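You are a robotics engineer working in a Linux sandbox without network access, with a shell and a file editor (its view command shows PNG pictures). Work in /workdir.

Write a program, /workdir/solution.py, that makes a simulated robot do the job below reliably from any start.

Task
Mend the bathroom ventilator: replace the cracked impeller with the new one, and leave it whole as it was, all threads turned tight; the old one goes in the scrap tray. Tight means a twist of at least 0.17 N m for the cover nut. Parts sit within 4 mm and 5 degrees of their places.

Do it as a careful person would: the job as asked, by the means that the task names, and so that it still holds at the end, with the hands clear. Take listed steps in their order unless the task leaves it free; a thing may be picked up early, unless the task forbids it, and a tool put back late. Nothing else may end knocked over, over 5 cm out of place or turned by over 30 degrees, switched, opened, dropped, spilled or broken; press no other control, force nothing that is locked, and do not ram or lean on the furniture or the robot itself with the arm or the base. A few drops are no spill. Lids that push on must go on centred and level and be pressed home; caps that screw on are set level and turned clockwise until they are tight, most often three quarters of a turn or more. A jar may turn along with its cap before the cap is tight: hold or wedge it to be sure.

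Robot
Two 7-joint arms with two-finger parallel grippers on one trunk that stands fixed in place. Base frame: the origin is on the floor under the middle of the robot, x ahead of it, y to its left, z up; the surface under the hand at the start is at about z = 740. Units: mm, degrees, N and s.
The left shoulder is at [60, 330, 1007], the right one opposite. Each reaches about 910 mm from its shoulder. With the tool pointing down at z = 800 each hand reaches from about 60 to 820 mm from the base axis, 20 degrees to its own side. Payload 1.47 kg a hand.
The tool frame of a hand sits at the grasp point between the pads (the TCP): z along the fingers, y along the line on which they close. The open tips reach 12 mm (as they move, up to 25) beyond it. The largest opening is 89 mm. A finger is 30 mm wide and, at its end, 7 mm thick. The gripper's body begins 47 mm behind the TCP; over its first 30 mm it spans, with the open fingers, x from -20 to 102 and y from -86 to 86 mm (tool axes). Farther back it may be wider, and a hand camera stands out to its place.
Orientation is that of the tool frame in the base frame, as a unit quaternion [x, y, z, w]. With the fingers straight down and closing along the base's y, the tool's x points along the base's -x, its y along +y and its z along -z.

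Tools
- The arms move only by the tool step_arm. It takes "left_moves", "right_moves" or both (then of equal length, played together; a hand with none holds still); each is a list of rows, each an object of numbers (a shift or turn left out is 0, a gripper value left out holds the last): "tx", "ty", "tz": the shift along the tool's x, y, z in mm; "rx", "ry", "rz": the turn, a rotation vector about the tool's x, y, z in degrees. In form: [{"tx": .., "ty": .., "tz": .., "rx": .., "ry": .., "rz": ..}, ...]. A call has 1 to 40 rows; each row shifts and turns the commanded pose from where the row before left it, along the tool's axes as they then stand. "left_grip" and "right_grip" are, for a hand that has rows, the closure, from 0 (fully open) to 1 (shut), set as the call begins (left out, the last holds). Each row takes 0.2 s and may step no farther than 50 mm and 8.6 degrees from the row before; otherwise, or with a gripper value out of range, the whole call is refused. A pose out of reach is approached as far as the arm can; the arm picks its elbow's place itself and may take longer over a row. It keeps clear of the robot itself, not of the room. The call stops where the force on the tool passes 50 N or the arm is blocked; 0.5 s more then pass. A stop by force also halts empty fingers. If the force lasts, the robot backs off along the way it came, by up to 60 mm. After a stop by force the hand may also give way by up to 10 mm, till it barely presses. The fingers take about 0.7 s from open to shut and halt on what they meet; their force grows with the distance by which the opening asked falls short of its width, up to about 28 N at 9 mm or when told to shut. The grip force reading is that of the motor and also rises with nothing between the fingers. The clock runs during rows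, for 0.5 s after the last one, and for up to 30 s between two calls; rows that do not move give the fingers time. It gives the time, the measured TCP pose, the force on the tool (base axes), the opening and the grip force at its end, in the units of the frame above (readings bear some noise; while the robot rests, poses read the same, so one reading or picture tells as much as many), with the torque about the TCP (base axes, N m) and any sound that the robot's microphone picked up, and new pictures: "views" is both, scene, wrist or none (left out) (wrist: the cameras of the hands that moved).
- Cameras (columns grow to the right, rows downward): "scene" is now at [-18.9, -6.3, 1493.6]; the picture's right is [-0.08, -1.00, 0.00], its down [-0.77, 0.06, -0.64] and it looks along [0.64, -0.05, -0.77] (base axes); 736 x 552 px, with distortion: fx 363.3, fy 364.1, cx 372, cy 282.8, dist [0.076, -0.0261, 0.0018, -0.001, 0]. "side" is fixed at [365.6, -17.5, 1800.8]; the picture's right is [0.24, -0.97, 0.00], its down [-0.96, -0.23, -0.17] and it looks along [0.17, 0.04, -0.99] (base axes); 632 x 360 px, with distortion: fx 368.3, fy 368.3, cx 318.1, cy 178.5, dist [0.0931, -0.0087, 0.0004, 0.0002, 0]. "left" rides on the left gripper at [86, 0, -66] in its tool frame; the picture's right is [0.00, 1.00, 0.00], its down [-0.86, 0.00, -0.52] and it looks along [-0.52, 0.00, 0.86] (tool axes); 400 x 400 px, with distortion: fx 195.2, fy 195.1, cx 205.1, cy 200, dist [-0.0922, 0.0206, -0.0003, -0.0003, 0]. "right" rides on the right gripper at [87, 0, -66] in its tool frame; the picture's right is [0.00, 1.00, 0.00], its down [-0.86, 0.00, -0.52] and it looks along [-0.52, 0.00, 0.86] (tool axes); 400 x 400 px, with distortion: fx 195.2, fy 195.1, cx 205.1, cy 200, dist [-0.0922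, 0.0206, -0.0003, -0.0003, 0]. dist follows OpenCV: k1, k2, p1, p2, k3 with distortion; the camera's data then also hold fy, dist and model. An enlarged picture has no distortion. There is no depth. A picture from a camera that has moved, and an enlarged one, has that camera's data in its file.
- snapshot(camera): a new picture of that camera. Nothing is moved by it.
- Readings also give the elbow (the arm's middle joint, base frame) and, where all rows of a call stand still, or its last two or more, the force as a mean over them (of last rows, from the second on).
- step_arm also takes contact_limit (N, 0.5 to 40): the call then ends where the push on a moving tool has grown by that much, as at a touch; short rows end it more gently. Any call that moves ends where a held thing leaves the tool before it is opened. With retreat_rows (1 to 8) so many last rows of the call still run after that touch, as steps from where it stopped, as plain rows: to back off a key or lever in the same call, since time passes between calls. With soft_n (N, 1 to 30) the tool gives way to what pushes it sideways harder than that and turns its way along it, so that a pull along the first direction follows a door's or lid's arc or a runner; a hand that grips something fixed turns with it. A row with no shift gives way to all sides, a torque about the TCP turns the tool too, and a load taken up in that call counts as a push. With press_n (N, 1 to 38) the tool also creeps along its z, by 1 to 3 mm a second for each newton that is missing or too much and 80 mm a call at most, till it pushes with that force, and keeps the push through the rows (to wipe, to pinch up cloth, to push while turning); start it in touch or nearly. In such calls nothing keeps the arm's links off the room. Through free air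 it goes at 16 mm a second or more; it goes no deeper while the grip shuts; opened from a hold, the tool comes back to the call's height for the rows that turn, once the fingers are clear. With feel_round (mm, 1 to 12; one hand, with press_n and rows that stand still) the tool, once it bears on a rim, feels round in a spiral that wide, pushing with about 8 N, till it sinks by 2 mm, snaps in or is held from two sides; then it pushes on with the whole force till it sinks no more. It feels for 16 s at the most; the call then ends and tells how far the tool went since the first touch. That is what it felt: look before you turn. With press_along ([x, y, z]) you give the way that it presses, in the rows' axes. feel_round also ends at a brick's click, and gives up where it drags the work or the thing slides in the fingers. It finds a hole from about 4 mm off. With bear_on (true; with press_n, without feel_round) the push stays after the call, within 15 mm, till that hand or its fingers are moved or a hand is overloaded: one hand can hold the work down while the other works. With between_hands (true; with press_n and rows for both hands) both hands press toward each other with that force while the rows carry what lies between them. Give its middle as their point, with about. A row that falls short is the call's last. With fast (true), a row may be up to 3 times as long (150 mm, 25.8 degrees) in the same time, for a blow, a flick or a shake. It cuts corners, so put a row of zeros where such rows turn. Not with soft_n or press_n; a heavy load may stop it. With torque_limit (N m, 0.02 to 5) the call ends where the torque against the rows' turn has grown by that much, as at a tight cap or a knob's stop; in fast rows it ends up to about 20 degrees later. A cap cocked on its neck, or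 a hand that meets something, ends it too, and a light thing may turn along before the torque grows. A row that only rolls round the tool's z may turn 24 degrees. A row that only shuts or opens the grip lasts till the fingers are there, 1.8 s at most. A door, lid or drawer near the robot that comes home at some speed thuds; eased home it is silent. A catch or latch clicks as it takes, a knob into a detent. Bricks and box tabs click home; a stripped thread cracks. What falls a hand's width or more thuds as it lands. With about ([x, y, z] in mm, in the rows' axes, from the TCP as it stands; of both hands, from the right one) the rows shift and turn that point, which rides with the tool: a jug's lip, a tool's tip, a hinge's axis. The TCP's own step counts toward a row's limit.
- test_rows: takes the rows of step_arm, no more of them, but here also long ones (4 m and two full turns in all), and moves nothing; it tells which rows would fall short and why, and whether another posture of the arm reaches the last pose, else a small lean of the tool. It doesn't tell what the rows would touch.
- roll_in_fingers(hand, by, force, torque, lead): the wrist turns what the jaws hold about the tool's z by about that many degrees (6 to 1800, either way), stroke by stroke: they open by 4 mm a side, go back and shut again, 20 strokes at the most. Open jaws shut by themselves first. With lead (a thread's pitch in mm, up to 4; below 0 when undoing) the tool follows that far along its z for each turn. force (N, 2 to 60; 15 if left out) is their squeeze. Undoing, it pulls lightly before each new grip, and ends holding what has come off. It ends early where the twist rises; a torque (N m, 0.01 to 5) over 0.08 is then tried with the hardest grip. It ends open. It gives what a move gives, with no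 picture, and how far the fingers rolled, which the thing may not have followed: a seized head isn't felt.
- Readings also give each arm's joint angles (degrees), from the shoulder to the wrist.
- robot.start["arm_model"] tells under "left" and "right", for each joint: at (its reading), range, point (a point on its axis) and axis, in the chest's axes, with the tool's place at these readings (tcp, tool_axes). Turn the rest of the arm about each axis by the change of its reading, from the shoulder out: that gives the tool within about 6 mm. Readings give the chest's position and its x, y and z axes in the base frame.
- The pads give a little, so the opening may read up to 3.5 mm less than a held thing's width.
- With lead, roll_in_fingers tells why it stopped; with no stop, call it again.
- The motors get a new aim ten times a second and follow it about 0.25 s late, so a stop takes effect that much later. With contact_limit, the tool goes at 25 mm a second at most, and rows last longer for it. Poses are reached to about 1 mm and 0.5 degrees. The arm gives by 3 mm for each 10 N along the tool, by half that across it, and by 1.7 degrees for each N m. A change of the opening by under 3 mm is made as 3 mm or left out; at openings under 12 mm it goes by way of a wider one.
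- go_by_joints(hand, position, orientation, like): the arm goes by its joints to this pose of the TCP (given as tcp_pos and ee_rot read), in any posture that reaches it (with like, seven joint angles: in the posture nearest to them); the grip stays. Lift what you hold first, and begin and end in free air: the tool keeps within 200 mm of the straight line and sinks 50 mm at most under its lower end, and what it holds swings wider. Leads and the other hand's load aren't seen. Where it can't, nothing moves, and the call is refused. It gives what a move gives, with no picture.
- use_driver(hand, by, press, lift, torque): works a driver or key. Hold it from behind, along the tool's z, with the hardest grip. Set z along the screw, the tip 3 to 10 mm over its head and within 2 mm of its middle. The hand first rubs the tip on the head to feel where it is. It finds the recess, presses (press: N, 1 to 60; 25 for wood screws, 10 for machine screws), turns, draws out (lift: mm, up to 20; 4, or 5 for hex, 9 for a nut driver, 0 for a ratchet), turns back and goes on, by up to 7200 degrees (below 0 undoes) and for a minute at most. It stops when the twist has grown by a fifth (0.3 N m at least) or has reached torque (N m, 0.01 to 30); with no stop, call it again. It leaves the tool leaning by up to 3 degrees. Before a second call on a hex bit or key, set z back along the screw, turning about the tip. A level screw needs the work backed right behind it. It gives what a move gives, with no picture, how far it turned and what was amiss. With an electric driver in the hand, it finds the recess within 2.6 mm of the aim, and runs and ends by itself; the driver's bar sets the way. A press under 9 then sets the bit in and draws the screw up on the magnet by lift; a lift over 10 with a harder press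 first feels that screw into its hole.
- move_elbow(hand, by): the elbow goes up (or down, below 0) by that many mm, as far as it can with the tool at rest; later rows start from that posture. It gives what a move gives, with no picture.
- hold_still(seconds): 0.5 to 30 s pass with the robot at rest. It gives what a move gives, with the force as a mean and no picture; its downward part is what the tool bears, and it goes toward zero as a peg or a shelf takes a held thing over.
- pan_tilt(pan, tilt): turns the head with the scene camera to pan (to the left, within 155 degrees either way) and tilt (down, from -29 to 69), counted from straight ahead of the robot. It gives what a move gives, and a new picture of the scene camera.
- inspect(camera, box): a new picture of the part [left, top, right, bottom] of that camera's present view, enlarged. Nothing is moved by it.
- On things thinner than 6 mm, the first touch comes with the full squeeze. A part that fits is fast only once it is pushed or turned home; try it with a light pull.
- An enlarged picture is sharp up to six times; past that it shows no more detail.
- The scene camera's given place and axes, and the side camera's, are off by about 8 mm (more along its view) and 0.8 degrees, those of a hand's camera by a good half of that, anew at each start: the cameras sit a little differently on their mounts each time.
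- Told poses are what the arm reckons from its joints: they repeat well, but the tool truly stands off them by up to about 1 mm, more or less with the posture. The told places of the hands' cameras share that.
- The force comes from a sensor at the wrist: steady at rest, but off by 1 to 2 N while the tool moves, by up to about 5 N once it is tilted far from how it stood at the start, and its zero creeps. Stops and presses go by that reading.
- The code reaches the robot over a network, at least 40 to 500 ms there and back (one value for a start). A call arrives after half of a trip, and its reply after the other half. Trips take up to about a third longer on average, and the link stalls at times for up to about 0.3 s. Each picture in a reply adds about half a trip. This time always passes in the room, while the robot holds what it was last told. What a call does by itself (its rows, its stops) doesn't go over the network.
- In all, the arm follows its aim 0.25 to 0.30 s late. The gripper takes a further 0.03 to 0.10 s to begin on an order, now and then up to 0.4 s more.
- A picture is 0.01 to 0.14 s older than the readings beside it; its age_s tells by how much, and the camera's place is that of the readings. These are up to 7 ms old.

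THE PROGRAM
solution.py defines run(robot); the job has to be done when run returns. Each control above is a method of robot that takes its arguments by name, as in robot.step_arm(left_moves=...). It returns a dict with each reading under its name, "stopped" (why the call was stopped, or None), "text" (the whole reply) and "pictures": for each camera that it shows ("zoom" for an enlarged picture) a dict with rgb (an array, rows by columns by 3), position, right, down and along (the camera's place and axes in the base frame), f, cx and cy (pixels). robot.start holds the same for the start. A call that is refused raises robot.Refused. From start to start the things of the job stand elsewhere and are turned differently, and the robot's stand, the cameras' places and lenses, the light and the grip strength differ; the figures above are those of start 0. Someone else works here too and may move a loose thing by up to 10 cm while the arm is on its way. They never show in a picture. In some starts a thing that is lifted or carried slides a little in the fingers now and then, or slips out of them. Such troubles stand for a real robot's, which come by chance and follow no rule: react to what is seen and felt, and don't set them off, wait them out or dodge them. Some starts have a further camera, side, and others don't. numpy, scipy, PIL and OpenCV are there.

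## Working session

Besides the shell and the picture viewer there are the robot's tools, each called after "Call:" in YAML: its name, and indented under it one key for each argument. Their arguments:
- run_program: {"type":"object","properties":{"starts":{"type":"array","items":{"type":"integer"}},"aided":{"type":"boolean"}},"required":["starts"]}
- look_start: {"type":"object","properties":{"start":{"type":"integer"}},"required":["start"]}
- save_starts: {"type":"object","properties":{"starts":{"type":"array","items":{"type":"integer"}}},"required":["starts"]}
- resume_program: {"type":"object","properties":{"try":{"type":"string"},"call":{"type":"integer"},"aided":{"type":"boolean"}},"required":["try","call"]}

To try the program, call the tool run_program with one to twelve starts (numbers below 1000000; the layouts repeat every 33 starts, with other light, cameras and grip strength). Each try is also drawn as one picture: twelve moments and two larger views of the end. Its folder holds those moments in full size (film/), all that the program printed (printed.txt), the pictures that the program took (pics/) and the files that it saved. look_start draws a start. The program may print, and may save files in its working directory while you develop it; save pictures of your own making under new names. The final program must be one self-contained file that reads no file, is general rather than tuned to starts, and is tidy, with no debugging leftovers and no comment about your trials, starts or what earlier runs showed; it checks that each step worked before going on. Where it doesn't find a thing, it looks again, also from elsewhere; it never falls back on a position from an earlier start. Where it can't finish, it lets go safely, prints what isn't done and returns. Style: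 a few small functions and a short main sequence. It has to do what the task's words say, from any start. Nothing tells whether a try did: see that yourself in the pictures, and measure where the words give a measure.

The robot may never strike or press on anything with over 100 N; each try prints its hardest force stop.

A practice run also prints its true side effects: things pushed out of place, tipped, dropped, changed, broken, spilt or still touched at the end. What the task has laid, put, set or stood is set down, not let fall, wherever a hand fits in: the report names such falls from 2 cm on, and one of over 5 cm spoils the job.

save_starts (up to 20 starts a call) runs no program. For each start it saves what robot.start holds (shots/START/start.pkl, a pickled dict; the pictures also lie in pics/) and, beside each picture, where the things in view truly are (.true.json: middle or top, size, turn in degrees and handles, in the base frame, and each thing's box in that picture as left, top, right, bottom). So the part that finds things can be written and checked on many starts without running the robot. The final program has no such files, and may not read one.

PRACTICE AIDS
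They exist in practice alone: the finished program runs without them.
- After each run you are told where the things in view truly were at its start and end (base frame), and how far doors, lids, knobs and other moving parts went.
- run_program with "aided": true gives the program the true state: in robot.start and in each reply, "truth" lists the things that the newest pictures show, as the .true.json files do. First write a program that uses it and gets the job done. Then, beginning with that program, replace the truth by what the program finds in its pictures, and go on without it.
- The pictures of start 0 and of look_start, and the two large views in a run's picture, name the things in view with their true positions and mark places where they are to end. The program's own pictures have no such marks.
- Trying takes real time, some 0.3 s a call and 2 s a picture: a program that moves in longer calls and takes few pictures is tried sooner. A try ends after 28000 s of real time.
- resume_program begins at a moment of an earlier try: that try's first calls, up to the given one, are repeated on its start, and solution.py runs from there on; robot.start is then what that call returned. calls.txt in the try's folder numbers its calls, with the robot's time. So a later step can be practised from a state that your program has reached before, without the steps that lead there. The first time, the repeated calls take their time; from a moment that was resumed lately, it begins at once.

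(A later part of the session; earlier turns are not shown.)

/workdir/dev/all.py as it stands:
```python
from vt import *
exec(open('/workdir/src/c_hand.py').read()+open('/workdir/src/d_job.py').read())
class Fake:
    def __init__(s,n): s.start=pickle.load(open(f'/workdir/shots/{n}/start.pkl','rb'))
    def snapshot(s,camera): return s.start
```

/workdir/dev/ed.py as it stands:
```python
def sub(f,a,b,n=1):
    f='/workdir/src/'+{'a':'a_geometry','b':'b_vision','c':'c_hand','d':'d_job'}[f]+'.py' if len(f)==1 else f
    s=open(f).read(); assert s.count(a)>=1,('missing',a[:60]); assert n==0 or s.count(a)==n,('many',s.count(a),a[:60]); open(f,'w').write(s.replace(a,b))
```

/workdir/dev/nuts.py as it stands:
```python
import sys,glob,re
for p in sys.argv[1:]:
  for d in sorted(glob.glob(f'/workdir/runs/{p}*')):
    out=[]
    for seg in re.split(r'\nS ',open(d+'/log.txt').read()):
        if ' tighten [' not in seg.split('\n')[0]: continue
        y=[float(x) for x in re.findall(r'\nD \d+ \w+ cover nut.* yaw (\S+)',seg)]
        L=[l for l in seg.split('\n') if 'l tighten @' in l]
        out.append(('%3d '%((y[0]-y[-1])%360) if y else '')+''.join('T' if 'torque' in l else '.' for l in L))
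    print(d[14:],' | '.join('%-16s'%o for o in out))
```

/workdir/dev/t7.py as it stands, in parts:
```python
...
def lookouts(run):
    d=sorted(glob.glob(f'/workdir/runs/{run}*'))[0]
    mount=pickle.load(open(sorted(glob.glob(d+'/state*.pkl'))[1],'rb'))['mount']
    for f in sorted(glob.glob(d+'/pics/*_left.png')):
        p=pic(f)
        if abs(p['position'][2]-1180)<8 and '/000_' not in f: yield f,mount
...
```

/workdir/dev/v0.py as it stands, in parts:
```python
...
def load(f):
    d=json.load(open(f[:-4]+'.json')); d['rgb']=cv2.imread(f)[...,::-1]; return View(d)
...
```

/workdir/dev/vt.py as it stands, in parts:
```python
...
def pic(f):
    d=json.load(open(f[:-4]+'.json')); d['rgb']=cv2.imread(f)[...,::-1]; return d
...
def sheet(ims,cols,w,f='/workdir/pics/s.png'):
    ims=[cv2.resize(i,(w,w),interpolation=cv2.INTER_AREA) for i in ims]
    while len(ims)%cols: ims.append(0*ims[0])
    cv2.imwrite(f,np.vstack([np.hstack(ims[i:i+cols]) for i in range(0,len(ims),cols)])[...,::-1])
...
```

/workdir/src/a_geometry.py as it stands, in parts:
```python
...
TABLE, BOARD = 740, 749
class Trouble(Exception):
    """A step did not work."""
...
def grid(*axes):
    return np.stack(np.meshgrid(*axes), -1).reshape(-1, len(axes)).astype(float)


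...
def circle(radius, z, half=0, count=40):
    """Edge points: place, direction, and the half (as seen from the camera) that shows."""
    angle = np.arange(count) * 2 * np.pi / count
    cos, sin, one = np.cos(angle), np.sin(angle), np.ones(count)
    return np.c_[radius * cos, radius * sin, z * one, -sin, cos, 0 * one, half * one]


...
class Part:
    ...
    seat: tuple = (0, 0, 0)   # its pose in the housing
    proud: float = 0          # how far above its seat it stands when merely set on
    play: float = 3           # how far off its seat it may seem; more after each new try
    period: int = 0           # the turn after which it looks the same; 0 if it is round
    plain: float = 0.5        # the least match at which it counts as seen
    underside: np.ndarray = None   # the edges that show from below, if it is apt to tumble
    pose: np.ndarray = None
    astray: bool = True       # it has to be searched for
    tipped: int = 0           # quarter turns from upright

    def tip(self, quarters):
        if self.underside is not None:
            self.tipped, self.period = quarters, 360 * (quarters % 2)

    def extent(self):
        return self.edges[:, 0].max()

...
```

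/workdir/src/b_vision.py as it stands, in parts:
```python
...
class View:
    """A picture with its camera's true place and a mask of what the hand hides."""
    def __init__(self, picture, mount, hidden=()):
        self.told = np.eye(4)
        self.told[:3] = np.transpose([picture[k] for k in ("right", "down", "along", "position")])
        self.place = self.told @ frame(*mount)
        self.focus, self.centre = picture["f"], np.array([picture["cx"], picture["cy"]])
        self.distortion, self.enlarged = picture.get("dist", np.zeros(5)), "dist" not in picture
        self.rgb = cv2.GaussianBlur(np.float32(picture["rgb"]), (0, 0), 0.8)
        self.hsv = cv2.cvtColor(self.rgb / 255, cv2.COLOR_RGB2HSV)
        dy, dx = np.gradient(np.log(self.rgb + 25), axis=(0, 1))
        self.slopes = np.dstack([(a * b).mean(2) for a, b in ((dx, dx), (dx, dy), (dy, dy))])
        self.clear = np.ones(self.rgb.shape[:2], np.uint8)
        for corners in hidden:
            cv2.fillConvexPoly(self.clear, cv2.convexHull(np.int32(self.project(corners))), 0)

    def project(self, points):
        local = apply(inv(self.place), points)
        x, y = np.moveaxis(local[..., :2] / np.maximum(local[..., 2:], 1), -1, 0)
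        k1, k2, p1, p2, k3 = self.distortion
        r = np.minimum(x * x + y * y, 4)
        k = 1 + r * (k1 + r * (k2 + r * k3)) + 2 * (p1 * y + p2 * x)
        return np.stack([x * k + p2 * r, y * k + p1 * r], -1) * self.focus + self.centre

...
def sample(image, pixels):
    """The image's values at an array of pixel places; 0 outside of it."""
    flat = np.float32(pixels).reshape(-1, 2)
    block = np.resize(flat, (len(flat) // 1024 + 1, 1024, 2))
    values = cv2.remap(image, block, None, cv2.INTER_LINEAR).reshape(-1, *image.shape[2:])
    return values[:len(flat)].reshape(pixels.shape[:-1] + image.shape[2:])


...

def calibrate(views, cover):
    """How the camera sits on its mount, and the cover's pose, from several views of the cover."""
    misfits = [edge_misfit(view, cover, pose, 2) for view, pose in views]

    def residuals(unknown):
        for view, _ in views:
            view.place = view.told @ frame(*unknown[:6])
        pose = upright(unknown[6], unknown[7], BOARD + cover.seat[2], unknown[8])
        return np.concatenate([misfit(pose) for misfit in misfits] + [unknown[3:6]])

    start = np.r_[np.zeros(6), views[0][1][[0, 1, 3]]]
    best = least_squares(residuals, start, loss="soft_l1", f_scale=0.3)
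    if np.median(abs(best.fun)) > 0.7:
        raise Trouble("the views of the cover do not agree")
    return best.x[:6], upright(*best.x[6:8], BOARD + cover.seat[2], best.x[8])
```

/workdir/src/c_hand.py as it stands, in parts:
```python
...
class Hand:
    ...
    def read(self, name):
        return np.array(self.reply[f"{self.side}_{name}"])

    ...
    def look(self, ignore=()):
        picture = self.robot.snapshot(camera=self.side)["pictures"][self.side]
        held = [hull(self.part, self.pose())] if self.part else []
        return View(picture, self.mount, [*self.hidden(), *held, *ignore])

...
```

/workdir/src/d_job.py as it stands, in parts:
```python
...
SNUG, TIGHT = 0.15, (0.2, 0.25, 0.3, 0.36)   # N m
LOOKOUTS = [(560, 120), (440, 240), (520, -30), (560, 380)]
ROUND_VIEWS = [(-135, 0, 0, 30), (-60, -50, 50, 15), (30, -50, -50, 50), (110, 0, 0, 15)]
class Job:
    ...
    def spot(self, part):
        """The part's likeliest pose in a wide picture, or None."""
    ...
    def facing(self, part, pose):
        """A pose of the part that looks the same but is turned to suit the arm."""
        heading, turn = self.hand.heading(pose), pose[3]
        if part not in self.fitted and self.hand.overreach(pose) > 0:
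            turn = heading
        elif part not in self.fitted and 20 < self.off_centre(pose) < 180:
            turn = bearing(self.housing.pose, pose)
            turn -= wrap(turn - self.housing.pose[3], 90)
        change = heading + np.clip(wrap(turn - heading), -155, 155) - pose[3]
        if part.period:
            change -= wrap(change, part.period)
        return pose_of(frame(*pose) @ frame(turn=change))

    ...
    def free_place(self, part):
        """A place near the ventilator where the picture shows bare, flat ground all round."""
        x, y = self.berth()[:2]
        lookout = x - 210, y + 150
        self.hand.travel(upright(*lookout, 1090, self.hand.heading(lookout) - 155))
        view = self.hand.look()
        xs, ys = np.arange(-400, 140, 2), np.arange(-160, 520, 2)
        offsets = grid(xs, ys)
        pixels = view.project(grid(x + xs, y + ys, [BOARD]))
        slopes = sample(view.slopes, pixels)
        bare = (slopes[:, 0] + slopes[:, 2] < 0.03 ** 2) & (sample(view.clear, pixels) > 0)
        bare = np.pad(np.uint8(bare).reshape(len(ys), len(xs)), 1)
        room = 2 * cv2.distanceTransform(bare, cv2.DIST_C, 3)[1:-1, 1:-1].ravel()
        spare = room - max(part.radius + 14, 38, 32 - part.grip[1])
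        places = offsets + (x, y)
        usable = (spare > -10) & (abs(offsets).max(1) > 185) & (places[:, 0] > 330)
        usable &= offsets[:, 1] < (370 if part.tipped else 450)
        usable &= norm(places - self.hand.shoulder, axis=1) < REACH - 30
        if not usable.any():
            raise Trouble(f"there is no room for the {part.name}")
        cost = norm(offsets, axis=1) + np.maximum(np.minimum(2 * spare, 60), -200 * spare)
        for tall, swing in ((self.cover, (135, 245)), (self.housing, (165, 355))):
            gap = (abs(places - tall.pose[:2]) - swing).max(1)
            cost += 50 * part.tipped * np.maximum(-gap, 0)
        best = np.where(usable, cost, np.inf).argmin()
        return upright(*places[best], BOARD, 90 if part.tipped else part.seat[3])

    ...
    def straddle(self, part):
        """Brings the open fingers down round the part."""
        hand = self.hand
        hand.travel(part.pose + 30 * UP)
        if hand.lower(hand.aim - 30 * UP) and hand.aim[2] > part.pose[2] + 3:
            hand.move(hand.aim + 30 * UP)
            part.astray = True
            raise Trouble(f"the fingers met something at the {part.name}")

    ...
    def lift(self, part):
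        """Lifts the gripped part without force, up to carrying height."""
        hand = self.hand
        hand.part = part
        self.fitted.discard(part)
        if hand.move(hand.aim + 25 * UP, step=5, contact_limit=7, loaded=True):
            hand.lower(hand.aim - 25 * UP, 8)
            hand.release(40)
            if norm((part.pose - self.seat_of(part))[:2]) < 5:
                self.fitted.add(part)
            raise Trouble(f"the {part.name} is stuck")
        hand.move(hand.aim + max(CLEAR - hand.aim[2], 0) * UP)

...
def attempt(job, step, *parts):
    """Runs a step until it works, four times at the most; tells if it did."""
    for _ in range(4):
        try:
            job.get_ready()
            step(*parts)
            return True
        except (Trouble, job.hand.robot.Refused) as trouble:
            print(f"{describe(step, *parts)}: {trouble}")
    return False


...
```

View /workdir/pics/s.png

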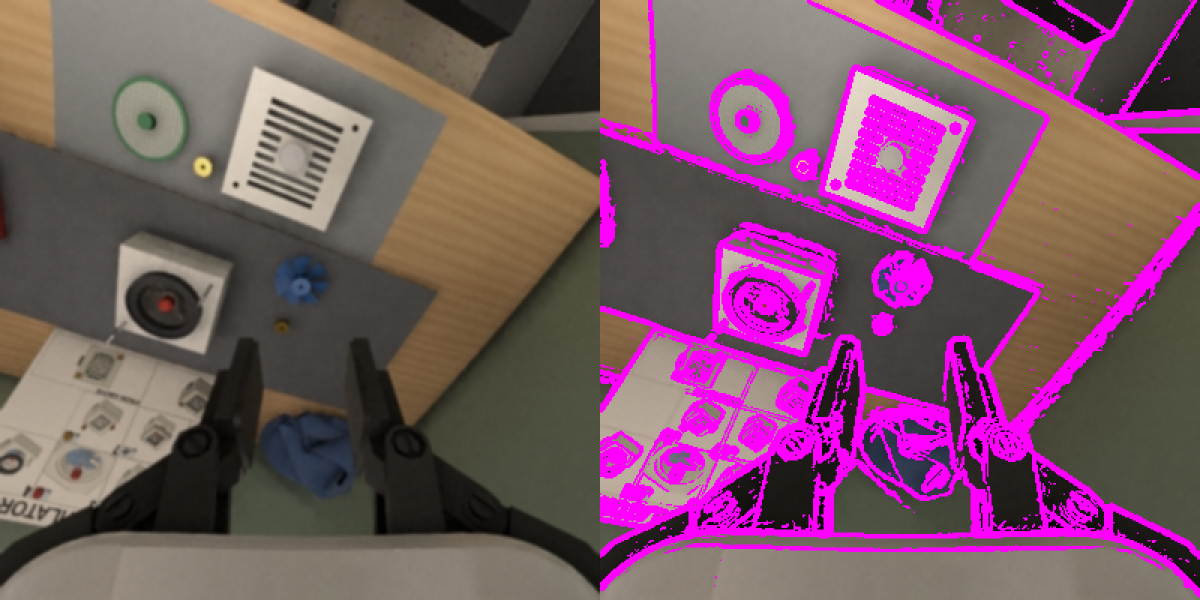

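```bash
cd /workdir/dev && cat > /tmp/e4.py <<'EOF'
from ed import *
s=open('/workdir/src/d_job.py').read()
a=s.index('        view = self.hand.look()\n        xs, ys');b=s.index('        usable &= offsets[:, 1] <')
s=s[:a]+'''        xs, ys = np.arange(-400, 140, 2), np.arange(-280, 520, 2)
        offsets, places = grid(xs, ys), grid(x + xs, y + ys)
        room = free_room(self.hand.look(), x + xs, y + ys)
        spare = room - max(part.radius + 14, 38, 32 - part.grip[1])
        usable = (room > part.radius + 2) & (abs(offsets).max(1) > 185) & (places[:, 0] > 330)
'''+s[b:]
open('/workdir/src/d_job.py','w').write(s)
sub('b','def calibrate(','''def free_room(view, xs, ys):
    """For each place of a grid on the bench, the distance to the nearest edge or hidden spot."""
    pixels = view.project(grid(xs, ys, [BOARD])).reshape(len(ys), len(xs), 2)
    rough = sample(view.slopes, pixels)[..., ::2].sum(2) > 0.027 ** 2
    speck = cv2.blur(np.float32(rough), (11, 11)) < 0.1
    bare = np.pad((~rough | speck) * sample(view.clear, pixels), 1)
    return (xs[1] - xs[0]) * cv2.distanceTransform(bare, cv2.DIST_C, 3)[1:-1, 1:-1].ravel()


def calibrate(''')
EOF
PYTHONPATH=. python3 /tmp/e4.py; cat > t24.py <<'EOF'
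from all import *
ims=[]
for d in sorted(glob.glob('/workdir/runs/02[457]*')):
    F=[f for f in sorted(glob.glob(d+'/pics/*_left.png')) if abs(json.load(open(f[:-4]+'.json'))['position'][2]-1180)<13 and '/000_' not in f]
    m=np.array([l.split()[1:7] for l in open(d+'/log.txt') if l[0]=='C'][0],float)
    v=View(pic(F[-2]),m);xs,ys=np.arange(230,790,2),np.arange(-200,680,2)
    r=free_room(v,xs,ys).reshape(len(ys),len(xs));px=v.project(grid(xs,ys,[BOARD])).reshape(len(ys),len(xs),2)
    im=np.uint8(sample(v.rgb,px));im[r==0]=(255,0,255);im[r>=70]=(0,255,0);cv2.putText(im,d[-7:],(5,20),0,.6,(255,255,0),2);ims.append(cv2.resize(im,None,fx=.62,fy=.62,interpolation=cv2.INTER_AREA))
cv2.imwrite('/workdir/pics/s.png',np.vstack([np.hstack(ims[:10]),np.hstack(ims[10:20])])[...,::-1])
EOF
python3 t24.py
```

```text
(no output)
```

View /workdir/pics/s.png

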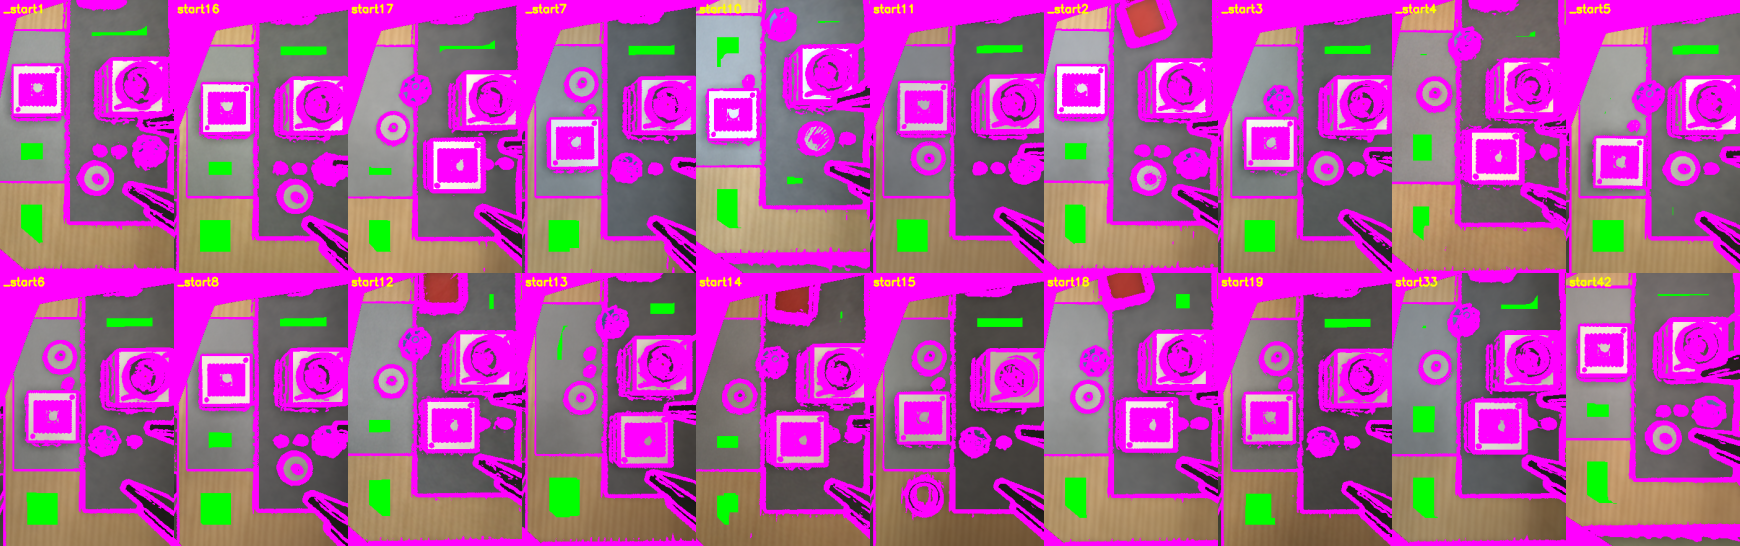

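```bash
cd /workdir/dev && python3 -c "
from ed import *
sub('d','np.arange(-280, 520, 2)','np.arange(-160, 520, 2)')
" && cd .. && cat src/*.py > solution.py && python3 - <<'EOF'
import ast,re,collections
s=open('/workdir/solution.py').read();t=ast.parse(s)
w=collections.Counter(re.findall(r'[A-Za-z_]\w*',s))
names={n.name for n in ast.walk(t) if isinstance(n,(ast.FunctionDef,ast.ClassDef))}|{n.id for n in ast.walk(t) if isinstance(n,ast.Name) and isinstance(n.ctx,ast.Store)}|{n.arg for n in ast.walk(t) if isinstance(n,ast.arg)}
print([n for n in names if w[n]<2], len(s.splitlines()), max(map(len,s.splitlines())), 'truth' in s, 'open(' in s)
EOF
cp solution.py dev/solution_028.py
```

```text
[] 963 100 False False
```

Call:
run_program:
  starts: [20,21,22,23,24,25]

```text
start 20: the program ran to its end; ended at 885 s after 423 calls; force stops 0; side effects: none; picture: runs/028_start20/film.png
truly, at the start (base frame, mm): new impeller middle [461.0, -48.0, 762.0], turned 90.0 degrees; inlet ring middle [645.0, 90.0, 814.0], turned -90.0 degrees; dust filter middle [645.0, 90.0, 829.0], turned -90.0 degrees; louvred cover middle [645.0, 90.0, 836.0], turned -90.0 degrees; cover nut middle [586.0, 149.0, 855.0], turned -90.0 degrees; cover nut middle [704.0, 31.0, 855.0], turned -90.0 degrees; scrap top [555.0, -250.0, 753.0], turned -90.0 degrees; ventilator housing middle [645.0, 84.0, 807.0], turned -90.0 degrees; work board middle [615.0, 90.0, 744.0], turned -90.0 degrees; letter box lock of flat 5 middle [412.0, -510.0, 1115.0], turned to 0.0 degrees (shut 0.0, open 90.0); scrap tray middle [555.0, -250.0, 762.0], turned -90.0 degrees; letter box door of flat 6 middle [242.0, -496.0, 1132.0], turned to 0.0 degrees (shut 0.0, open 88.0);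 letter box door of flat 5 middle [512.0, -496.0, 1132.0], turned to 0.0 degrees (shut 0.0, open 88.0); letter flap of flat 8 middle [242.0, -496.0, 1040.0], turned to -0.0 degrees (shut 0.0, open 80.0); letter flap of flat 7 middle [512.0, -496.0, 1040.0], turned to -0.0 degrees (shut 0.0, open 80.0); letter box lock of flat 7 middle [412.0, -510.0, 990.0], turned to 0.0 degrees (shut 0.0, open 90.0)
truly, at the end (base frame, mm): new impeller middle [645.0, 91.0, 784.0], turned -44.0 degrees; inlet ring middle [646.0, 89.0, 814.0], turned -89.0 degrees; dust filter middle [647.0, 90.0, 829.0], turned -90.0 degrees; louvred cover middle [646.0, 90.0, 836.0], turned -90.0 degrees; cover nut middle [586.0, 149.0, 855.0], turned -18.0 degrees; cover nut middle [704.0, 31.0, 855.0], turned 43.0 degrees; cracked impeller middle [557.0, -251.0, 766.0], turned 176.0 degrees; scrap top [555.0, -250.0, 753.0], turned -90.0 degrees; letter box door of flat 8 middle [242.0, -496.0, 1007.0], turned to 0.0 degrees (shut 0.0, open 88.0); letter flap of flat 8 middle [242.0, -496.0, 1040.0], turned to -0.0 degrees (shut 0.0, open 80.0); letter box lock of flat 7 middle [412.0, -510.0, 990.0], turned to 0.0 degrees (shut 0.0, open 90.0); letter box door of flat 6 middle [242.0, -496.0, 1132.0], turned to 0.0 degrees (shut 0.0, open 88.0); letter box lock of flat 5 middle [412.0, -510.0, 1115.0], turned to 0.0 degrees (shut 0.0, open 90.0); letter box door of flat 7 middle [512.0, -496.0, 1007.0], turned to 0.0 degrees (shut 0.0, open 88.0); letter flap of flat 7 middle [512.0, -496.0, 1040.0], turned to -0.0 degrees (shut 0.0, open 80.0); letter box lock of flat 8 middle [142.0, -510.0, 990.0], turned to 0.0 degrees (shut 0.0, open 90.0)
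truly, parts that move: letter box lock of flat 5 turns from 0 (shut) to 90 (open) degrees: 0 at the start, 0 to 0 on the way, 0 at the end; letter box door of flat 6 turns from 0 (shut) to 88 (open) degrees: 0 at the start, 0 to 0 on the way, 0 at the end; letter box door of flat 5 turns from 0 (shut) to 88 (open) degrees: 0 at the start, 0 to 0 on the way, 0 at the end; letter flap of flat 8 turns from 0 (shut) to 80 (open) degrees: -0 at the start, -0 to -0 on the way, -0 at the end; letter flap of flat 7 turns from 0 (shut) to 80 (open) degrees: -0 at the start, -0 to -0 on the way, -0 at the end; letter box lock of flat 7 turns from 0 (shut) to 90 (open) degrees: 0 at the start, 0 to 0 on the way, 0 at the end; letter box door of flat 8 turns from 0 (shut) to 88 (open) degrees: 0 at the start, 0 to 0 on the way, 0 at the end; letter flap of flat 6 turns from 0 (shut) to 80 (open) degrees: -0 at the start, -0 to -0 on the way, -0 at the end

start 21: the program ran to its end; ended at 959 s after 471 calls; force stops 0; side effects: none; picture: runs/028_start21/film.png
truly, at the start (base frame, mm): new impeller middle [494.0, 12.0, 762.0], turned -111.0 degrees; inlet ring middle [645.0, 90.0, 814.0], turned -90.0 degrees; dust filter middle [645.0, 90.0, 829.0], turned -90.0 degrees; louvred cover middle [645.0, 90.0, 836.0], turned -90.0 degrees; cover nut middle [586.0, 149.0, 855.0], turned -90.0 degrees; cover nut middle [704.0, 31.0, 855.0], turned -90.0 degrees; scrap top [486.0, -152.0, 753.0], turned 69.0 degrees; letter box lock of flat 5 middle [412.0, -510.0, 1115.0], turned to 0.0 degrees (shut 0.0, open 90.0); letter box door of flat 6 middle [242.0, -496.0, 1132.0], turned to 0.0 degrees (shut 0.0, open 88.0); letter flap of flat 6 middle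 [242.0, -496.0, 1165.0], turned to -0.0 degrees (shut 0.0, open 80.0); letter flap of flat 8 middle [242.0, -496.0, 1040.0], turned to -0.0 degrees (shut 0.0, open 80.0); scrap tray middle [486.0, -152.0, 762.0], turned 69.0 degrees; letter box door of flat 5 middle [512.0, -496.0, 1132.0], turned to 0.0 degrees (shut 0.0, open 88.0); ventilator housing middle [645.0, 84.0, 807.0], turned -90.0 degrees; letter flap of flat 5 middle [512.0, -496.0, 1165.0], turned to -0.0 degrees (shut 0.0, open 80.0); letter box door of flat 8 middle [242.0, -496.0, 1007.0], turned to 0.0 degrees (shut 0.0, open 88.0)
truly, at the end (base frame, mm): new impeller middle [645.0, 89.0, 784.0], turned 112.0 degrees; inlet ring middle [645.0, 89.0, 814.0], turned -88.0 degrees; dust filter middle [644.0, 88.0, 829.0], turned -90.0 degrees; louvred cover middle [645.0, 89.0, 836.0], turned -90.0 degrees; cover nut middle [585.0, 148.0, 855.0], turned -24.0 degrees; cover nut middle [703.0, 30.0, 855.0], turned -28.0 degrees; cracked impeller middle [489.0, -153.0, 766.0], turned 176.0 degrees; scrap top [486.0, -152.0, 753.0], turned 68.0 degrees; letter box door of flat 8 middle [242.0, -496.0, 1007.0], turned to 0.0 degrees (shut 0.0, open 88.0); letter flap of flat 8 middle [242.0, -496.0, 1040.0], turned to -0.0 degrees (shut 0.0, open 80.0); letter box lock of flat 7 middle [412.0, -510.0, 990.0], turned to 0.0 degrees (shut 0.0, open 90.0); letter box door of flat 6 middle [242.0, -496.0, 1132.0], turned to 0.0 degrees (shut 0.0, open 88.0); letter box lock of flat 5 middle [412.0, -510.0, 1115.0], turned to 0.0 degrees (shut 0.0, open 90.0); letter flap of flat 6 middle [242.0, -496.0, 1165.0], turned to -0.0 degrees (shut 0.0, open 80.0); letter box door of flat 7 middle [512.0, -496.0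, 1007.0], turned to 0.0 degrees (shut 0.0, open 88.0); letter flap of flat 7 middle [512.0, -496.0, 1040.0], turned to -0.0 degrees (shut 0.0, open 80.0)
truly, parts that move: letter box lock of flat 5 turns from 0 (shut) to 90 (open) degrees: 0 at the start, 0 to 0 on the way, 0 at the end; letter box door of flat 6 turns from 0 (shut) to 88 (open) degrees: 0 at the start, 0 to 0 on the way, 0 at the end; letter flap of flat 6 turns from 0 (shut) to 80 (open) degrees: -0 at the start, -0 to -0 on the way, -0 at the end; letter flap of flat 8 turns from 0 (shut) to 80 (open) degrees: -0 at the start, -0 to -0 on the way, -0 at the end; letter box door of flat 5 turns from 0 (shut) to 88 (open) degrees: 0 at the start, 0 to 0 on the way, 0 at the end; letter flap of flat 5 turns from 0 (shut) to 80 (open) degrees: -0 at the start, -0 to -0 on the way, -0 at the end; letter box door of flat 8 turns from 0 (shut) to 88 (open) degrees: 0 at the start, 0 to 0 on the way, 0 at the end; letter box lock of flat 7 turns from 0 (shut) to 90 (open) degrees: 0 at the start, 0 to 0 on the way, 0 at the end
draw near: the new impeller slipped out of the fingers
put on inlet ring: the inlet ring does not sit right

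start 22: the program ran to its end; ended at 909 s after 443 calls; force stops 0; side effects: none; picture: runs/028_start22/film.png
truly, at the start (base frame, mm): new impeller middle [540.0, 227.0, 762.0], turned -74.0 degrees; inlet ring middle [695.0, 140.0, 814.0], turned -90.0 degrees; dust filter middle [695.0, 140.0, 829.0], turned -90.0 degrees; louvred cover middle [695.0, 140.0, 836.0], turned -90.0 degrees; cover nut middle [636.0, 199.0, 855.0], turned -90.0 degrees; cover nut middle [754.0, 81.0, 855.0], turned -90.0 degrees; scrap top [605.0, -200.0, 753.0], turned -90.0 degrees; scrap tray middle [605.0, -200.0, 762.0], turned -90.0 degrees; letter flap of flat 7 middle [562.0, -446.0, 1040.0], turned to -0.0 degrees (shut 0.0, open 80.0); letter box door of flat 7 middle [562.0, -446.0, 1007.0], turned to 0.0 degrees (shut 0.0, open 88.0); letter box lock of flat 7 middle [462.0, -460.0, 990.0], turned to 0.0 degrees (shut 0.0, open 90.0); letter box lock of flat 5 middle [462.0, -460.0, 1115.0], turned to 0.0 degrees (shut 0.0, open 90.0); letter box door of flat 5 middle [562.0, -446.0, 1132.0], turned to 0.0 degrees (shut 0.0, open 88.0); letter flap of flat 5 middle [562.0, -446.0, 1165.0], turned to -0.0 degrees (shut 0.0, open 80.0); letter flap of flat 8 middle [292.0, -446.0, 1040.0], turned to -0.0 degrees (shut 0.0, open 80.0); letter box door of flat 8 middle [292.0, -446.0, 1007.0], turned to 0.0 degrees (shut 0.0, open 88.0)
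truly, at the end (base frame, mm): new impeller middle [695.0, 139.0, 784.0], turned 135.0 degrees; inlet ring middle [695.0, 139.0, 814.0], turned -90.0 degrees; dust filter middle [697.0, 140.0, 829.0], turned -90.0 degrees; louvred cover middle [696.0, 140.0, 836.0], turned -90.0 degrees; cover nut middle [636.0, 199.0, 855.0], turned 30.0 degrees; cover nut middle [754.0, 81.0, 855.0], turned -27.0 degrees; cracked impeller middle [608.0, -201.0, 766.0], turned -179.0 degrees; scrap top [605.0, -200.0, 753.0], turned -90.0 degrees; letter box door of flat 8 middle [292.0, -446.0, 1007.0], turned to 0.0 degrees (shut 0.0, open 88.0); letter flap of flat 8 middle [292.0, -446.0, 1040.0], turned to -0.0 degrees (shut 0.0, open 80.0); letter box door of flat 6 middle [292.0, -446.0, 1132.0], turned to 0.0 degrees (shut 0.0, open 88.0); letter flap of flat 6 middle [292.0, -446.0, 1165.0], turned to -0.0 degrees (shut 0.0, open 80.0); letter box lock of flat 7 middle [462.0, -460.0, 990.0], turned to 0.0 degrees (shut 0.0, open 90.0); letter box lock of flat 8 middle [192.0, -460.0, 990.0], turned to 0.0 degrees (shut 0.0, open 90.0); letter box lock of flat 5 middle [462.0, -460.0, 1115.0], turned to 0.0 degrees (shut 0.0, open 90.0); letter box lock of flat 6 middle [192.0, -460.0, 1115.0], turned to 0.0 degrees (shut 0.0, open 90.0)
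truly, parts that move: letter flap of flat 7 turns from 0 (shut) to 80 (open) degrees: -0 at the start, -0 to -0 on the way, -0 at the end; letter box door of flat 7 turns from 0 (shut) to 88 (open) degrees: 0 at the start, 0 to 0 on the way, 0 at the end; letter box lock of flat 7 turns from 0 (shut) to 90 (open) degrees: 0 at the start, 0 to 0 on the way, 0 at the end; letter box lock of flat 5 turns from 0 (shut) to 90 (open) degrees: 0 at the start, 0 to 0 on the way, 0 at the end; letter box door of flat 5 turns from 0 (shut) to 88 (open) degrees: 0 at the start, 0 to 0 on the way, 0 at the end; letter flap of flat 5 turns from 0 (shut) to 80 (open) degrees: -0 at the start, -0 to -0 on the way, -0 at the end; letter flap of flat 8 turns from 0 (shut) to 80 (open) degrees: -0 at the start, -0 to -0 on the way, -0 at the end; letter box door of flat 8 turns from 0 (shut) to 88 (open) degrees: 0 at the start, 0 to 0 on the way, 0 at the end

start 23: the program ran to its end; ended at 660 s after 296 calls; force stops 0; side effects: none; picture: runs/028_start23/film.png
truly, at the start (base frame, mm): new impeller middle [458.0, -16.0, 762.0], turned -118.0 degrees; inlet ring middle [645.0, 90.0, 814.0], turned -90.0 degrees; dust filter middle [645.0, 90.0, 829.0], turned -90.0 degrees; louvred cover middle [645.0, 90.0, 836.0], turned -90.0 degrees; cover nut middle [586.0, 149.0, 855.0], turned -90.0 degrees; cover nut middle [704.0, 31.0, 855.0], turned -90.0 degrees; scrap top [555.0, -250.0, 753.0], turned -90.0 degrees; scrap tray middle [555.0, -250.0, 762.0], turned -90.0 degrees; letter flap of flat 7 middle [512.0, -496.0, 1040.0], turned to -0.0 degrees (shut 0.0, open 80.0); letter box door of flat 7 middle [512.0, -496.0, 1007.0], turned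 to 0.0 degrees (shut 0.0, open 88.0); ventilator housing middle [645.0, 84.0, 807.0], turned -90.0 degrees; letter box lock of flat 7 middle [412.0, -510.0, 990.0], turned to 0.0 degrees (shut 0.0, open 90.0); letter box door of flat 5 middle [512.0, -496.0, 1132.0], turned to 0.0 degrees (shut 0.0, open 88.0); letter box lock of flat 5 middle [412.0, -510.0, 1115.0], turned to 0.0 degrees (shut 0.0, open 90.0); work board middle [615.0, 90.0, 744.0], turned -90.0 degrees; letter flap of flat 8 middle [242.0, -496.0, 1040.0], turned to -0.0 degrees (shut 0.0, open 80.0)
truly, at the end (base frame, mm): new impeller middle [628.0, 97.0, 784.0], turned 109.0 degrees; inlet ring middle [553.0, 424.0, 758.0], turned -89.0 degrees; dust filter middle [546.0, 285.0, 759.0], turned -90.0 degrees; louvred cover middle [346.0, 126.0, 767.0], turned -90.0 degrees; spinner cap middle [599.0, 353.0, 757.0], turned -100.0 degrees; cover nut middle [728.0, 284.0, 757.0], turned -6.0 degrees; cover nut middle [634.0, 284.0, 757.0], turned 47.0 degrees; cracked impeller middle [557.0, -252.0, 766.0], turned 176.0 degrees; scrap top [555.0, -250.0, 753.0], turned -90.0 degrees; letter box door of flat 8 middle [242.0, -496.0, 1007.0], turned to 0.0 degrees (shut 0.0, open 88.0); letter flap of flat 8 middle [242.0, -496.0, 1040.0], turned to -0.0 degrees (shut 0.0, open 80.0); letter box lock of flat 7 middle [412.0, -510.0, 990.0], turned to 0.0 degrees (shut 0.0, open 90.0); letter box door of flat 6 middle [242.0, -496.0, 1132.0], turned to 0.0 degrees (shut 0.0, open 88.0); letter box lock of flat 5 middle [412.0, -510.0, 1115.0], turned to 0.0 degrees (shut 0.0, open 90.0); letter box door of flat 7 middle [512.0, -496.0, 1007.0], turned to 0.0 degrees (shut 0.0, open 88.0); letter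 flap of flat 7 middle [512.0, -496.0, 1040.0], turned to -0.0 degrees (shut 0.0, open 80.0)
truly, parts that move: letter flap of flat 7 turns from 0 (shut) to 80 (open) degrees: -0 at the start, -0 to -0 on the way, -0 at the end; letter box door of flat 7 turns from 0 (shut) to 88 (open) degrees: 0 at the start, 0 to 0 on the way, 0 at the end; letter box lock of flat 7 turns from 0 (shut) to 90 (open) degrees: 0 at the start, 0 to 0 on the way, 0 at the end; letter box door of flat 5 turns from 0 (shut) to 88 (open) degrees: 0 at the start, 0 to 0 on the way, 0 at the end; letter box lock of flat 5 turns from 0 (shut) to 90 (open) degrees: 0 at the start, 0 to 0 on the way, 0 at the end; letter flap of flat 8 turns from 0 (shut) to 80 (open) degrees: -0 at the start, -0 to -0 on the way, -0 at the end; letter box door of flat 8 turns from 0 (shut) to 88 (open) degrees: 0 at the start, 0 to 0 on the way, 0 at the end; letter box door of flat 6 turns from 0 (shut) to 88 (open) degrees: 0 at the start, 0 to 0 on the way, 0 at the end
take off far cover nut: the far cover nut slipped out of the fingers
put on spinner cap: the fingers met something at the spinner cap
put on spinner cap: the fingers met something at the spinner cap
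put on spinner cap: the fingers met something at the spinner cap
put on spinner cap: the fingers met something at the spinner cap
Not done: put on spinner cap, press home spinner cap, put on inlet ring, put on dust filter, put on cover, put on near cover nut, put on far cover nut, tighten near cover nut, tighten far cover nut, push back

start 24: the program ran to its end; ended at 908 s after 448 calls; force stops 1, the hardest at 50 N; side effects: none; picture: runs/028_start24/film.png
truly, at the start (base frame, mm): new impeller middle [485.0, 60.0, 762.0], turned 129.0 degrees; inlet ring middle [645.0, 90.0, 814.0], turned -90.0 degrees; dust filter middle [645.0, 90.0, 829.0], turned -90.0 degrees; louvred cover middle [645.0, 90.0, 836.0], turned -90.0 degrees; cover nut middle [586.0, 149.0, 855.0], turned -90.0 degrees; cover nut middle [704.0, 31.0, 855.0], turned -90.0 degrees; scrap top [548.0, -123.0, 753.0], turned -91.0 degrees; scrap tray middle [548.0, -123.0, 762.0], turned -91.0 degrees; letter flap of flat 7 middle [512.0, -496.0, 1040.0], turned to -0.0 degrees (shut 0.0, open 80.0); letter box door of flat 7 middle [512.0, -496.0, 1007.0], turned to 0.0 degrees (shut 0.0, open 88.0); letter box lock of flat 7 middle [412.0, -510.0, 990.0], turned to 0.0 degrees (shut 0.0, open 90.0); letter box door of flat 5 middle [512.0, -496.0, 1132.0], turned to 0.0 degrees (shut 0.0, open 88.0); letter box lock of flat 5 middle [412.0, -510.0, 1115.0], turned to 0.0 degrees (shut 0.0, open 90.0); letter flap of flat 5 middle [512.0, -496.0, 1165.0], turned to -0.0 degrees (shut 0.0, open 80.0); letter flap of flat 8 middle [242.0, -496.0, 1040.0], turned to -0.0 degrees (shut 0.0, open 80.0); ventilator housing middle [645.0, 84.0, 807.0], turned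 -90.0 degrees
truly, at the end (base frame, mm): new impeller middle [643.0, 88.0, 784.0], turned -7.0 degrees; inlet ring middle [645.0, 88.0, 814.0], turned -90.0 degrees; dust filter middle [645.0, 87.0, 829.0], turned -90.0 degrees; louvred cover middle [645.0, 87.0, 836.0], turned -90.0 degrees; cover nut middle [586.0, 147.0, 855.0], turned -68.0 degrees; cover nut middle [703.0, 29.0, 855.0], turned 45.0 degrees; cracked impeller middle [551.0, -125.0, 766.0], turned -178.0 degrees; scrap top [548.0, -123.0, 753.0], turned -91.0 degrees; letter box door of flat 8 middle [242.0, -496.0, 1007.0], turned to 0.0 degrees (shut 0.0, open 88.0); letter flap of flat 8 middle [242.0, -496.0, 1040.0], turned to -0.0 degrees (shut 0.0, open 80.0); letter box lock of flat 7 middle [412.0, -510.0, 990.0], turned to 0.0 degrees (shut 0.0, open 90.0); letter box door of flat 6 middle [242.0, -496.0, 1132.0], turned to 0.0 degrees (shut 0.0, open 88.0); letter box lock of flat 5 middle [412.0, -510.0, 1115.0], turned to 0.0 degrees (shut 0.0, open 90.0); letter flap of flat 6 middle [242.0, -496.0, 1165.0], turned to -0.0 degrees (shut 0.0, open 80.0); letter box door of flat 7 middle [512.0, -496.0, 1007.0], turned to 0.0 degrees (shut 0.0, open 88.0); letter flap of flat 7 middle [512.0, -496.0, 1040.0], turned to -0.0 degrees (shut 0.0, open 80.0)
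truly, parts that move: letter flap of flat 7 turns from 0 (shut) to 80 (open) degrees: -0 at the start, -0 to -0 on the way, -0 at the end; letter box door of flat 7 turns from 0 (shut) to 88 (open) degrees: 0 at the start, 0 to 0 on the way, 0 at the end; letter box lock of flat 7 turns from 0 (shut) to 90 (open) degrees: 0 at the start, 0 to 0 on the way, 0 at the end; letter box door of flat 5 turns from 0 (shut) to 88 (open) degrees: 0 at the start, 0 to 0 on the way, 0 at the end; letter box lock of flat 5 turns from 0 (shut) to 90 (open) degrees: 0 at the start, 0 to 0 on the way, 0 at the end; letter flap of flat 5 turns from 0 (shut) to 80 (open) degrees: -0 at the start, -0 to -0 on the way, -0 at the end; letter flap of flat 8 turns from 0 (shut) to 80 (open) degrees: -0 at the start, -0 to -0 on the way, -0 at the end; letter box door of flat 8 turns from 0 (shut) to 88 (open) degrees: 0 at the start, 0 to 0 on the way, 0 at the end

start 25: the program ran to its end; ended at 910 s after 462 calls; force stops 0; side effects: none; picture: runs/028_start25/film.png
truly, at the start (base frame, mm): new impeller middle [470.0, -35.0, 762.0], turned -31.0 degrees; inlet ring middle [645.0, 90.0, 814.0], turned -90.0 degrees; dust filter middle [645.0, 90.0, 829.0], turned -90.0 degrees; louvred cover middle [645.0, 90.0, 836.0], turned -90.0 degrees; cover nut middle [586.0, 149.0, 855.0], turned -90.0 degrees; cover nut middle [704.0, 31.0, 855.0], turned -90.0 degrees; scrap top [555.0, -250.0, 753.0], turned -90.0 degrees; letter box lock of flat 5 middle [412.0, -510.0, 1115.0], turned to 0.0 degrees (shut 0.0, open 90.0); scrap tray middle [555.0, -250.0, 762.0], turned -90.0 degrees; letter flap of flat 8 middle [242.0, -496.0, 1040.0], turned to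 -0.0 degrees (shut 0.0, open 80.0); letter box lock of flat 7 middle [412.0, -510.0, 990.0], turned to 0.0 degrees (shut 0.0, open 90.0); letter box door of flat 6 middle [242.0, -496.0, 1132.0], turned to 0.0 degrees (shut 0.0, open 88.0); letter box door of flat 8 middle [242.0, -496.0, 1007.0], turned to 0.0 degrees (shut 0.0, open 88.0); letter flap of flat 7 middle [512.0, -496.0, 1040.0], turned to -0.0 degrees (shut 0.0, open 80.0); letter box door of flat 5 middle [512.0, -496.0, 1132.0], turned to 0.0 degrees (shut 0.0, open 88.0); letter box door of flat 7 middle [512.0, -496.0, 1007.0], turned to 0.0 degrees (shut 0.0, open 88.0)
truly, at the end (base frame, mm): new impeller middle [646.0, 89.0, 784.0], turned -164.0 degrees; inlet ring middle [646.0, 88.0, 814.0], turned -88.0 degrees; dust filter middle [646.0, 88.0, 829.0], turned -90.0 degrees; louvred cover middle [646.0, 88.0, 836.0], turned -90.0 degrees; cover nut middle [586.0, 147.0, 855.0], turned -20.0 degrees; cover nut middle [704.0, 30.0, 855.0], turned -22.0 degrees; cracked impeller middle [557.0, -252.0, 766.0], turned 175.0 degrees; scrap top [555.0, -250.0, 753.0], turned -90.0 degrees; letter box door of flat 8 middle [242.0, -496.0, 1007.0], turned to 0.0 degrees (shut 0.0, open 88.0); letter flap of flat 8 middle [242.0, -496.0, 1040.0], turned to -0.0 degrees (shut 0.0, open 80.0); letter box lock of flat 7 middle [412.0, -510.0, 990.0], turned to 0.0 degrees (shut 0.0, open 90.0); letter box door of flat 6 middle [242.0, -496.0, 1132.0], turned to 0.0 degrees (shut 0.0, open 88.0); letter box lock of flat 5 middle [412.0, -510.0, 1115.0], turned to 0.0 degrees (shut 0.0, open 90.0); letter flap of flat 6 middle [242.0, -496.0, 1165.0], turned to -0.0 degrees (shut 0.0, open 80.0);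 letter box door of flat 7 middle [512.0, -496.0, 1007.0], turned to 0.0 degrees (shut 0.0, open 88.0); letter flap of flat 7 middle [512.0, -496.0, 1040.0], turned to -0.0 degrees (shut 0.0, open 80.0)
truly, parts that move: letter box lock of flat 5 turns from 0 (shut) to 90 (open) degrees: 0 at the start, 0 to 0 on the way, 0 at the end; letter flap of flat 8 turns from 0 (shut) to 80 (open) degrees: -0 at the start, -0 to -0 on the way, -0 at the end; letter box lock of flat 7 turns from 0 (shut) to 90 (open) degrees: 0 at the start, 0 to 0 on the way, 0 at the end; letter box door of flat 6 turns from 0 (shut) to 88 (open) degrees: 0 at the start, 0 to 0 on the way, 0 at the end; letter box door of flat 8 turns from 0 (shut) to 88 (open) degrees: 0 at the start, 0 to 0 on the way, 0 at the end; letter flap of flat 7 turns from 0 (shut) to 80 (open) degrees: -0 at the start, -0 to -0 on the way, -0 at the end; letter box door of flat 5 turns from 0 (shut) to 88 (open) degrees: 0 at the start, 0 to 0 on the way, 0 at the end; letter box door of flat 7 turns from 0 (shut) to 88 (open) degrees: 0 at the start, 0 to 0 on the way, 0 at the end
put on spinner cap: the fingers missed the spinner cap
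```

```bash
cd /workdir; ls runs/028_start24; ls runs/028_start23/pics/*.png | tail -4; sed -n '1,4p' runs/028_start24/calls.txt; grep -v -E "s (step_arm|snapshot|inspect|go_by_joints)$" runs/028_start24/calls.txt | grep -v -E "changed by|torque grew" | cut -c1-200 | head; cd dev; python3 - <<'EOF'
from all import *
F=sorted(glob.glob('/workdir/runs/028_start23/pics/*.png'))
sheet([cv2.imread(f)[...,::-1] for f in (F[-3],F[-1])],2,400)
EOF
```

```text
calls.txt
film
film.png
pics
printed.txt
solution.py
runs/028_start23/pics/327_zoom.png
runs/028_start23/pics/333_left.png
runs/028_start23/pics/335_zoom.png
runs/028_start23/pics/337_zoom.png
1 1.5 s go_by_joints
2 3.5 s step_arm
3 4.8 s step_arm
4 6.3 s go_by_joints
```

View /workdir/pics/s.png

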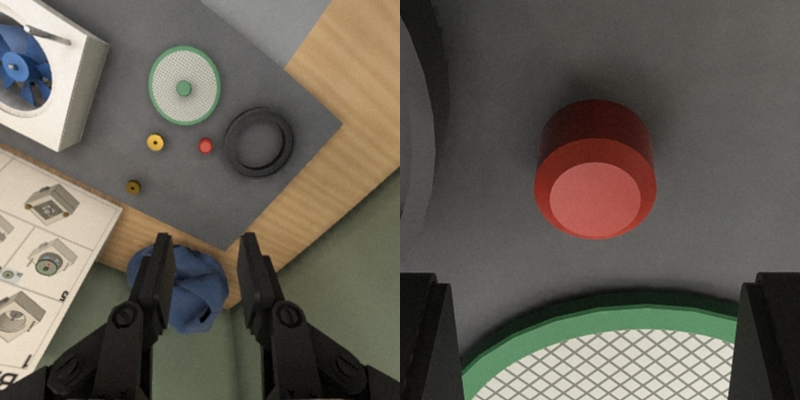

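```bash
cd /workdir/dev; python3 - <<'EOF'
from all import *
d='/workdir/runs/028_start23'
F=[f for f in sorted(glob.glob(d+'/pics/*_left.png')) if abs(json.load(open(f[:-4]+'.json'))['position'][2]-1180)<13 and '/000_' not in f]
v=View(pic(F[-1]),np.zeros(6));xs,ys=np.arange(230,790,2),np.arange(40,600,2)
r=free_room(v,xs,ys).reshape(len(ys),len(xs));px=v.project(grid(xs,ys,[BOARD])).reshape(len(ys),len(xs),2)
im=np.uint8(sample(v.rgb,px));im[r==0]=(255,0,255);im[r>=38]=(0,255,0);cv2.circle(im,((599-230)//2,(353-40)//2),5,(255,0,0))
A=sorted(glob.glob(d+'/pics/*.png'));i=A.index(F[-1])
for f in A[i:i+14]: print(f[-13:],np.round(json.load(open(f[:-4]+'.json'))['position']))
sheet([im,cv2.imread(A[i+3])[...,::-1]],2,400)
EOF
```

```text
/236_left.png [ 333.  232. 1180.]
/239_left.png [654. 126. 988.]
/241_zoom.png [686. 159. 941.]
/256_zoom.png [733. 404. 878.]
/262_left.png [653. 125. 989.]
/264_zoom.png [659. 132. 955.]
/272_left.png [ 524. -214. 1035.]
/274_zoom.png [ 584. -286.  922.]
/280_left.png [ 553. -250. 1034.]
/281_zoom.png [ 553. -250. 1034.]
/284_zoom.png [371. -20. 897.]
/291_left.png [ 652.  126. 1004.]
/293_zoom.png [687. 160. 920.]
/298_zoom.png [686. 160. 925.]
```

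View /workdir/pics/s.png

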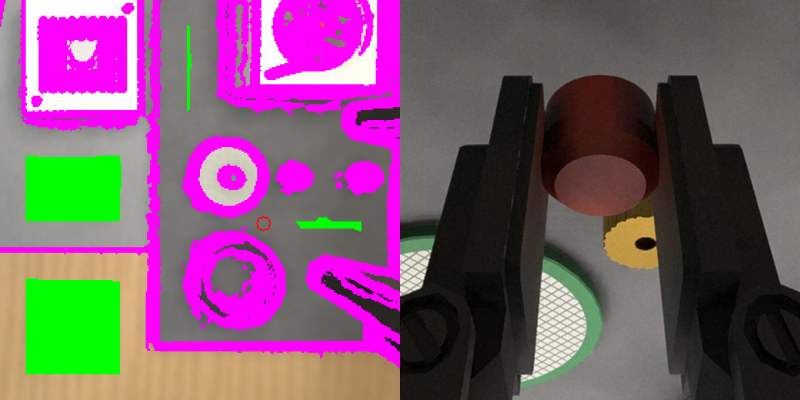

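```bash
cd /workdir/dev && cat > /tmp/e5.py <<'EOF'
from ed import *
sub('a','''    tipped: int = 0 ''','''    misses: int = 0           # how often the fingers have failed to get round it where it is
    tipped: int = 0 ''')
sub('d','''        change = heading + np.clip(''','''        if part not in self.fitted:
            turn += SIDESTEPS[part.misses % len(SIDESTEPS)]
        change = heading + np.clip(''')
sub('d','''LOOKOUTS = ''','''SIDESTEPS = 0, 60, -60, 90   # turns of the hand to try where a neighbour is in the fingers' way
LOOKOUTS = ''')
sub('d','''            part.astray = True
            raise Trouble(f"the fingers met''','''            part.astray, part.misses = True, part.misses + 1
            raise Trouble(f"the fingers met''')
sub('d','''        hand.part = part
''','''        hand.part, part.misses = part, 0
''')
sub('d','four times at the most; tells if it did."""\n    for _ in range(4)','five times at the most; tells if it did."""\n    for _ in range(5)')
EOF
PYTHONPATH=. python3 /tmp/e5.py; grep -n -A14 "def facing" ../src/d_job.py
```

```text
113:    def facing(self, part, pose):
114-        """A pose of the part that looks the same but is turned to suit the arm."""
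115-        heading, turn = self.hand.heading(pose), pose[3]
116-        if part not in self.fitted and self.hand.overreach(pose) > 0:
117-            turn = heading
118-        elif part not in self.fitted and 20 < self.off_centre(pose) < 180:
119-            turn = bearing(self.housing.pose, pose)
120-            turn -= wrap(turn - self.housing.pose[3], 90)
121-        if part not in self.fitted:
122-            turn += SIDESTEPS[part.misses % len(SIDESTEPS)]
123-        change = heading + np.clip(wrap(turn - heading), -155, 155) - pose[3]
124-        if part.period:
125-            change -= wrap(change, part.period)
126-        return pose_of(frame(*pose) @ frame(turn=change))
127-
```

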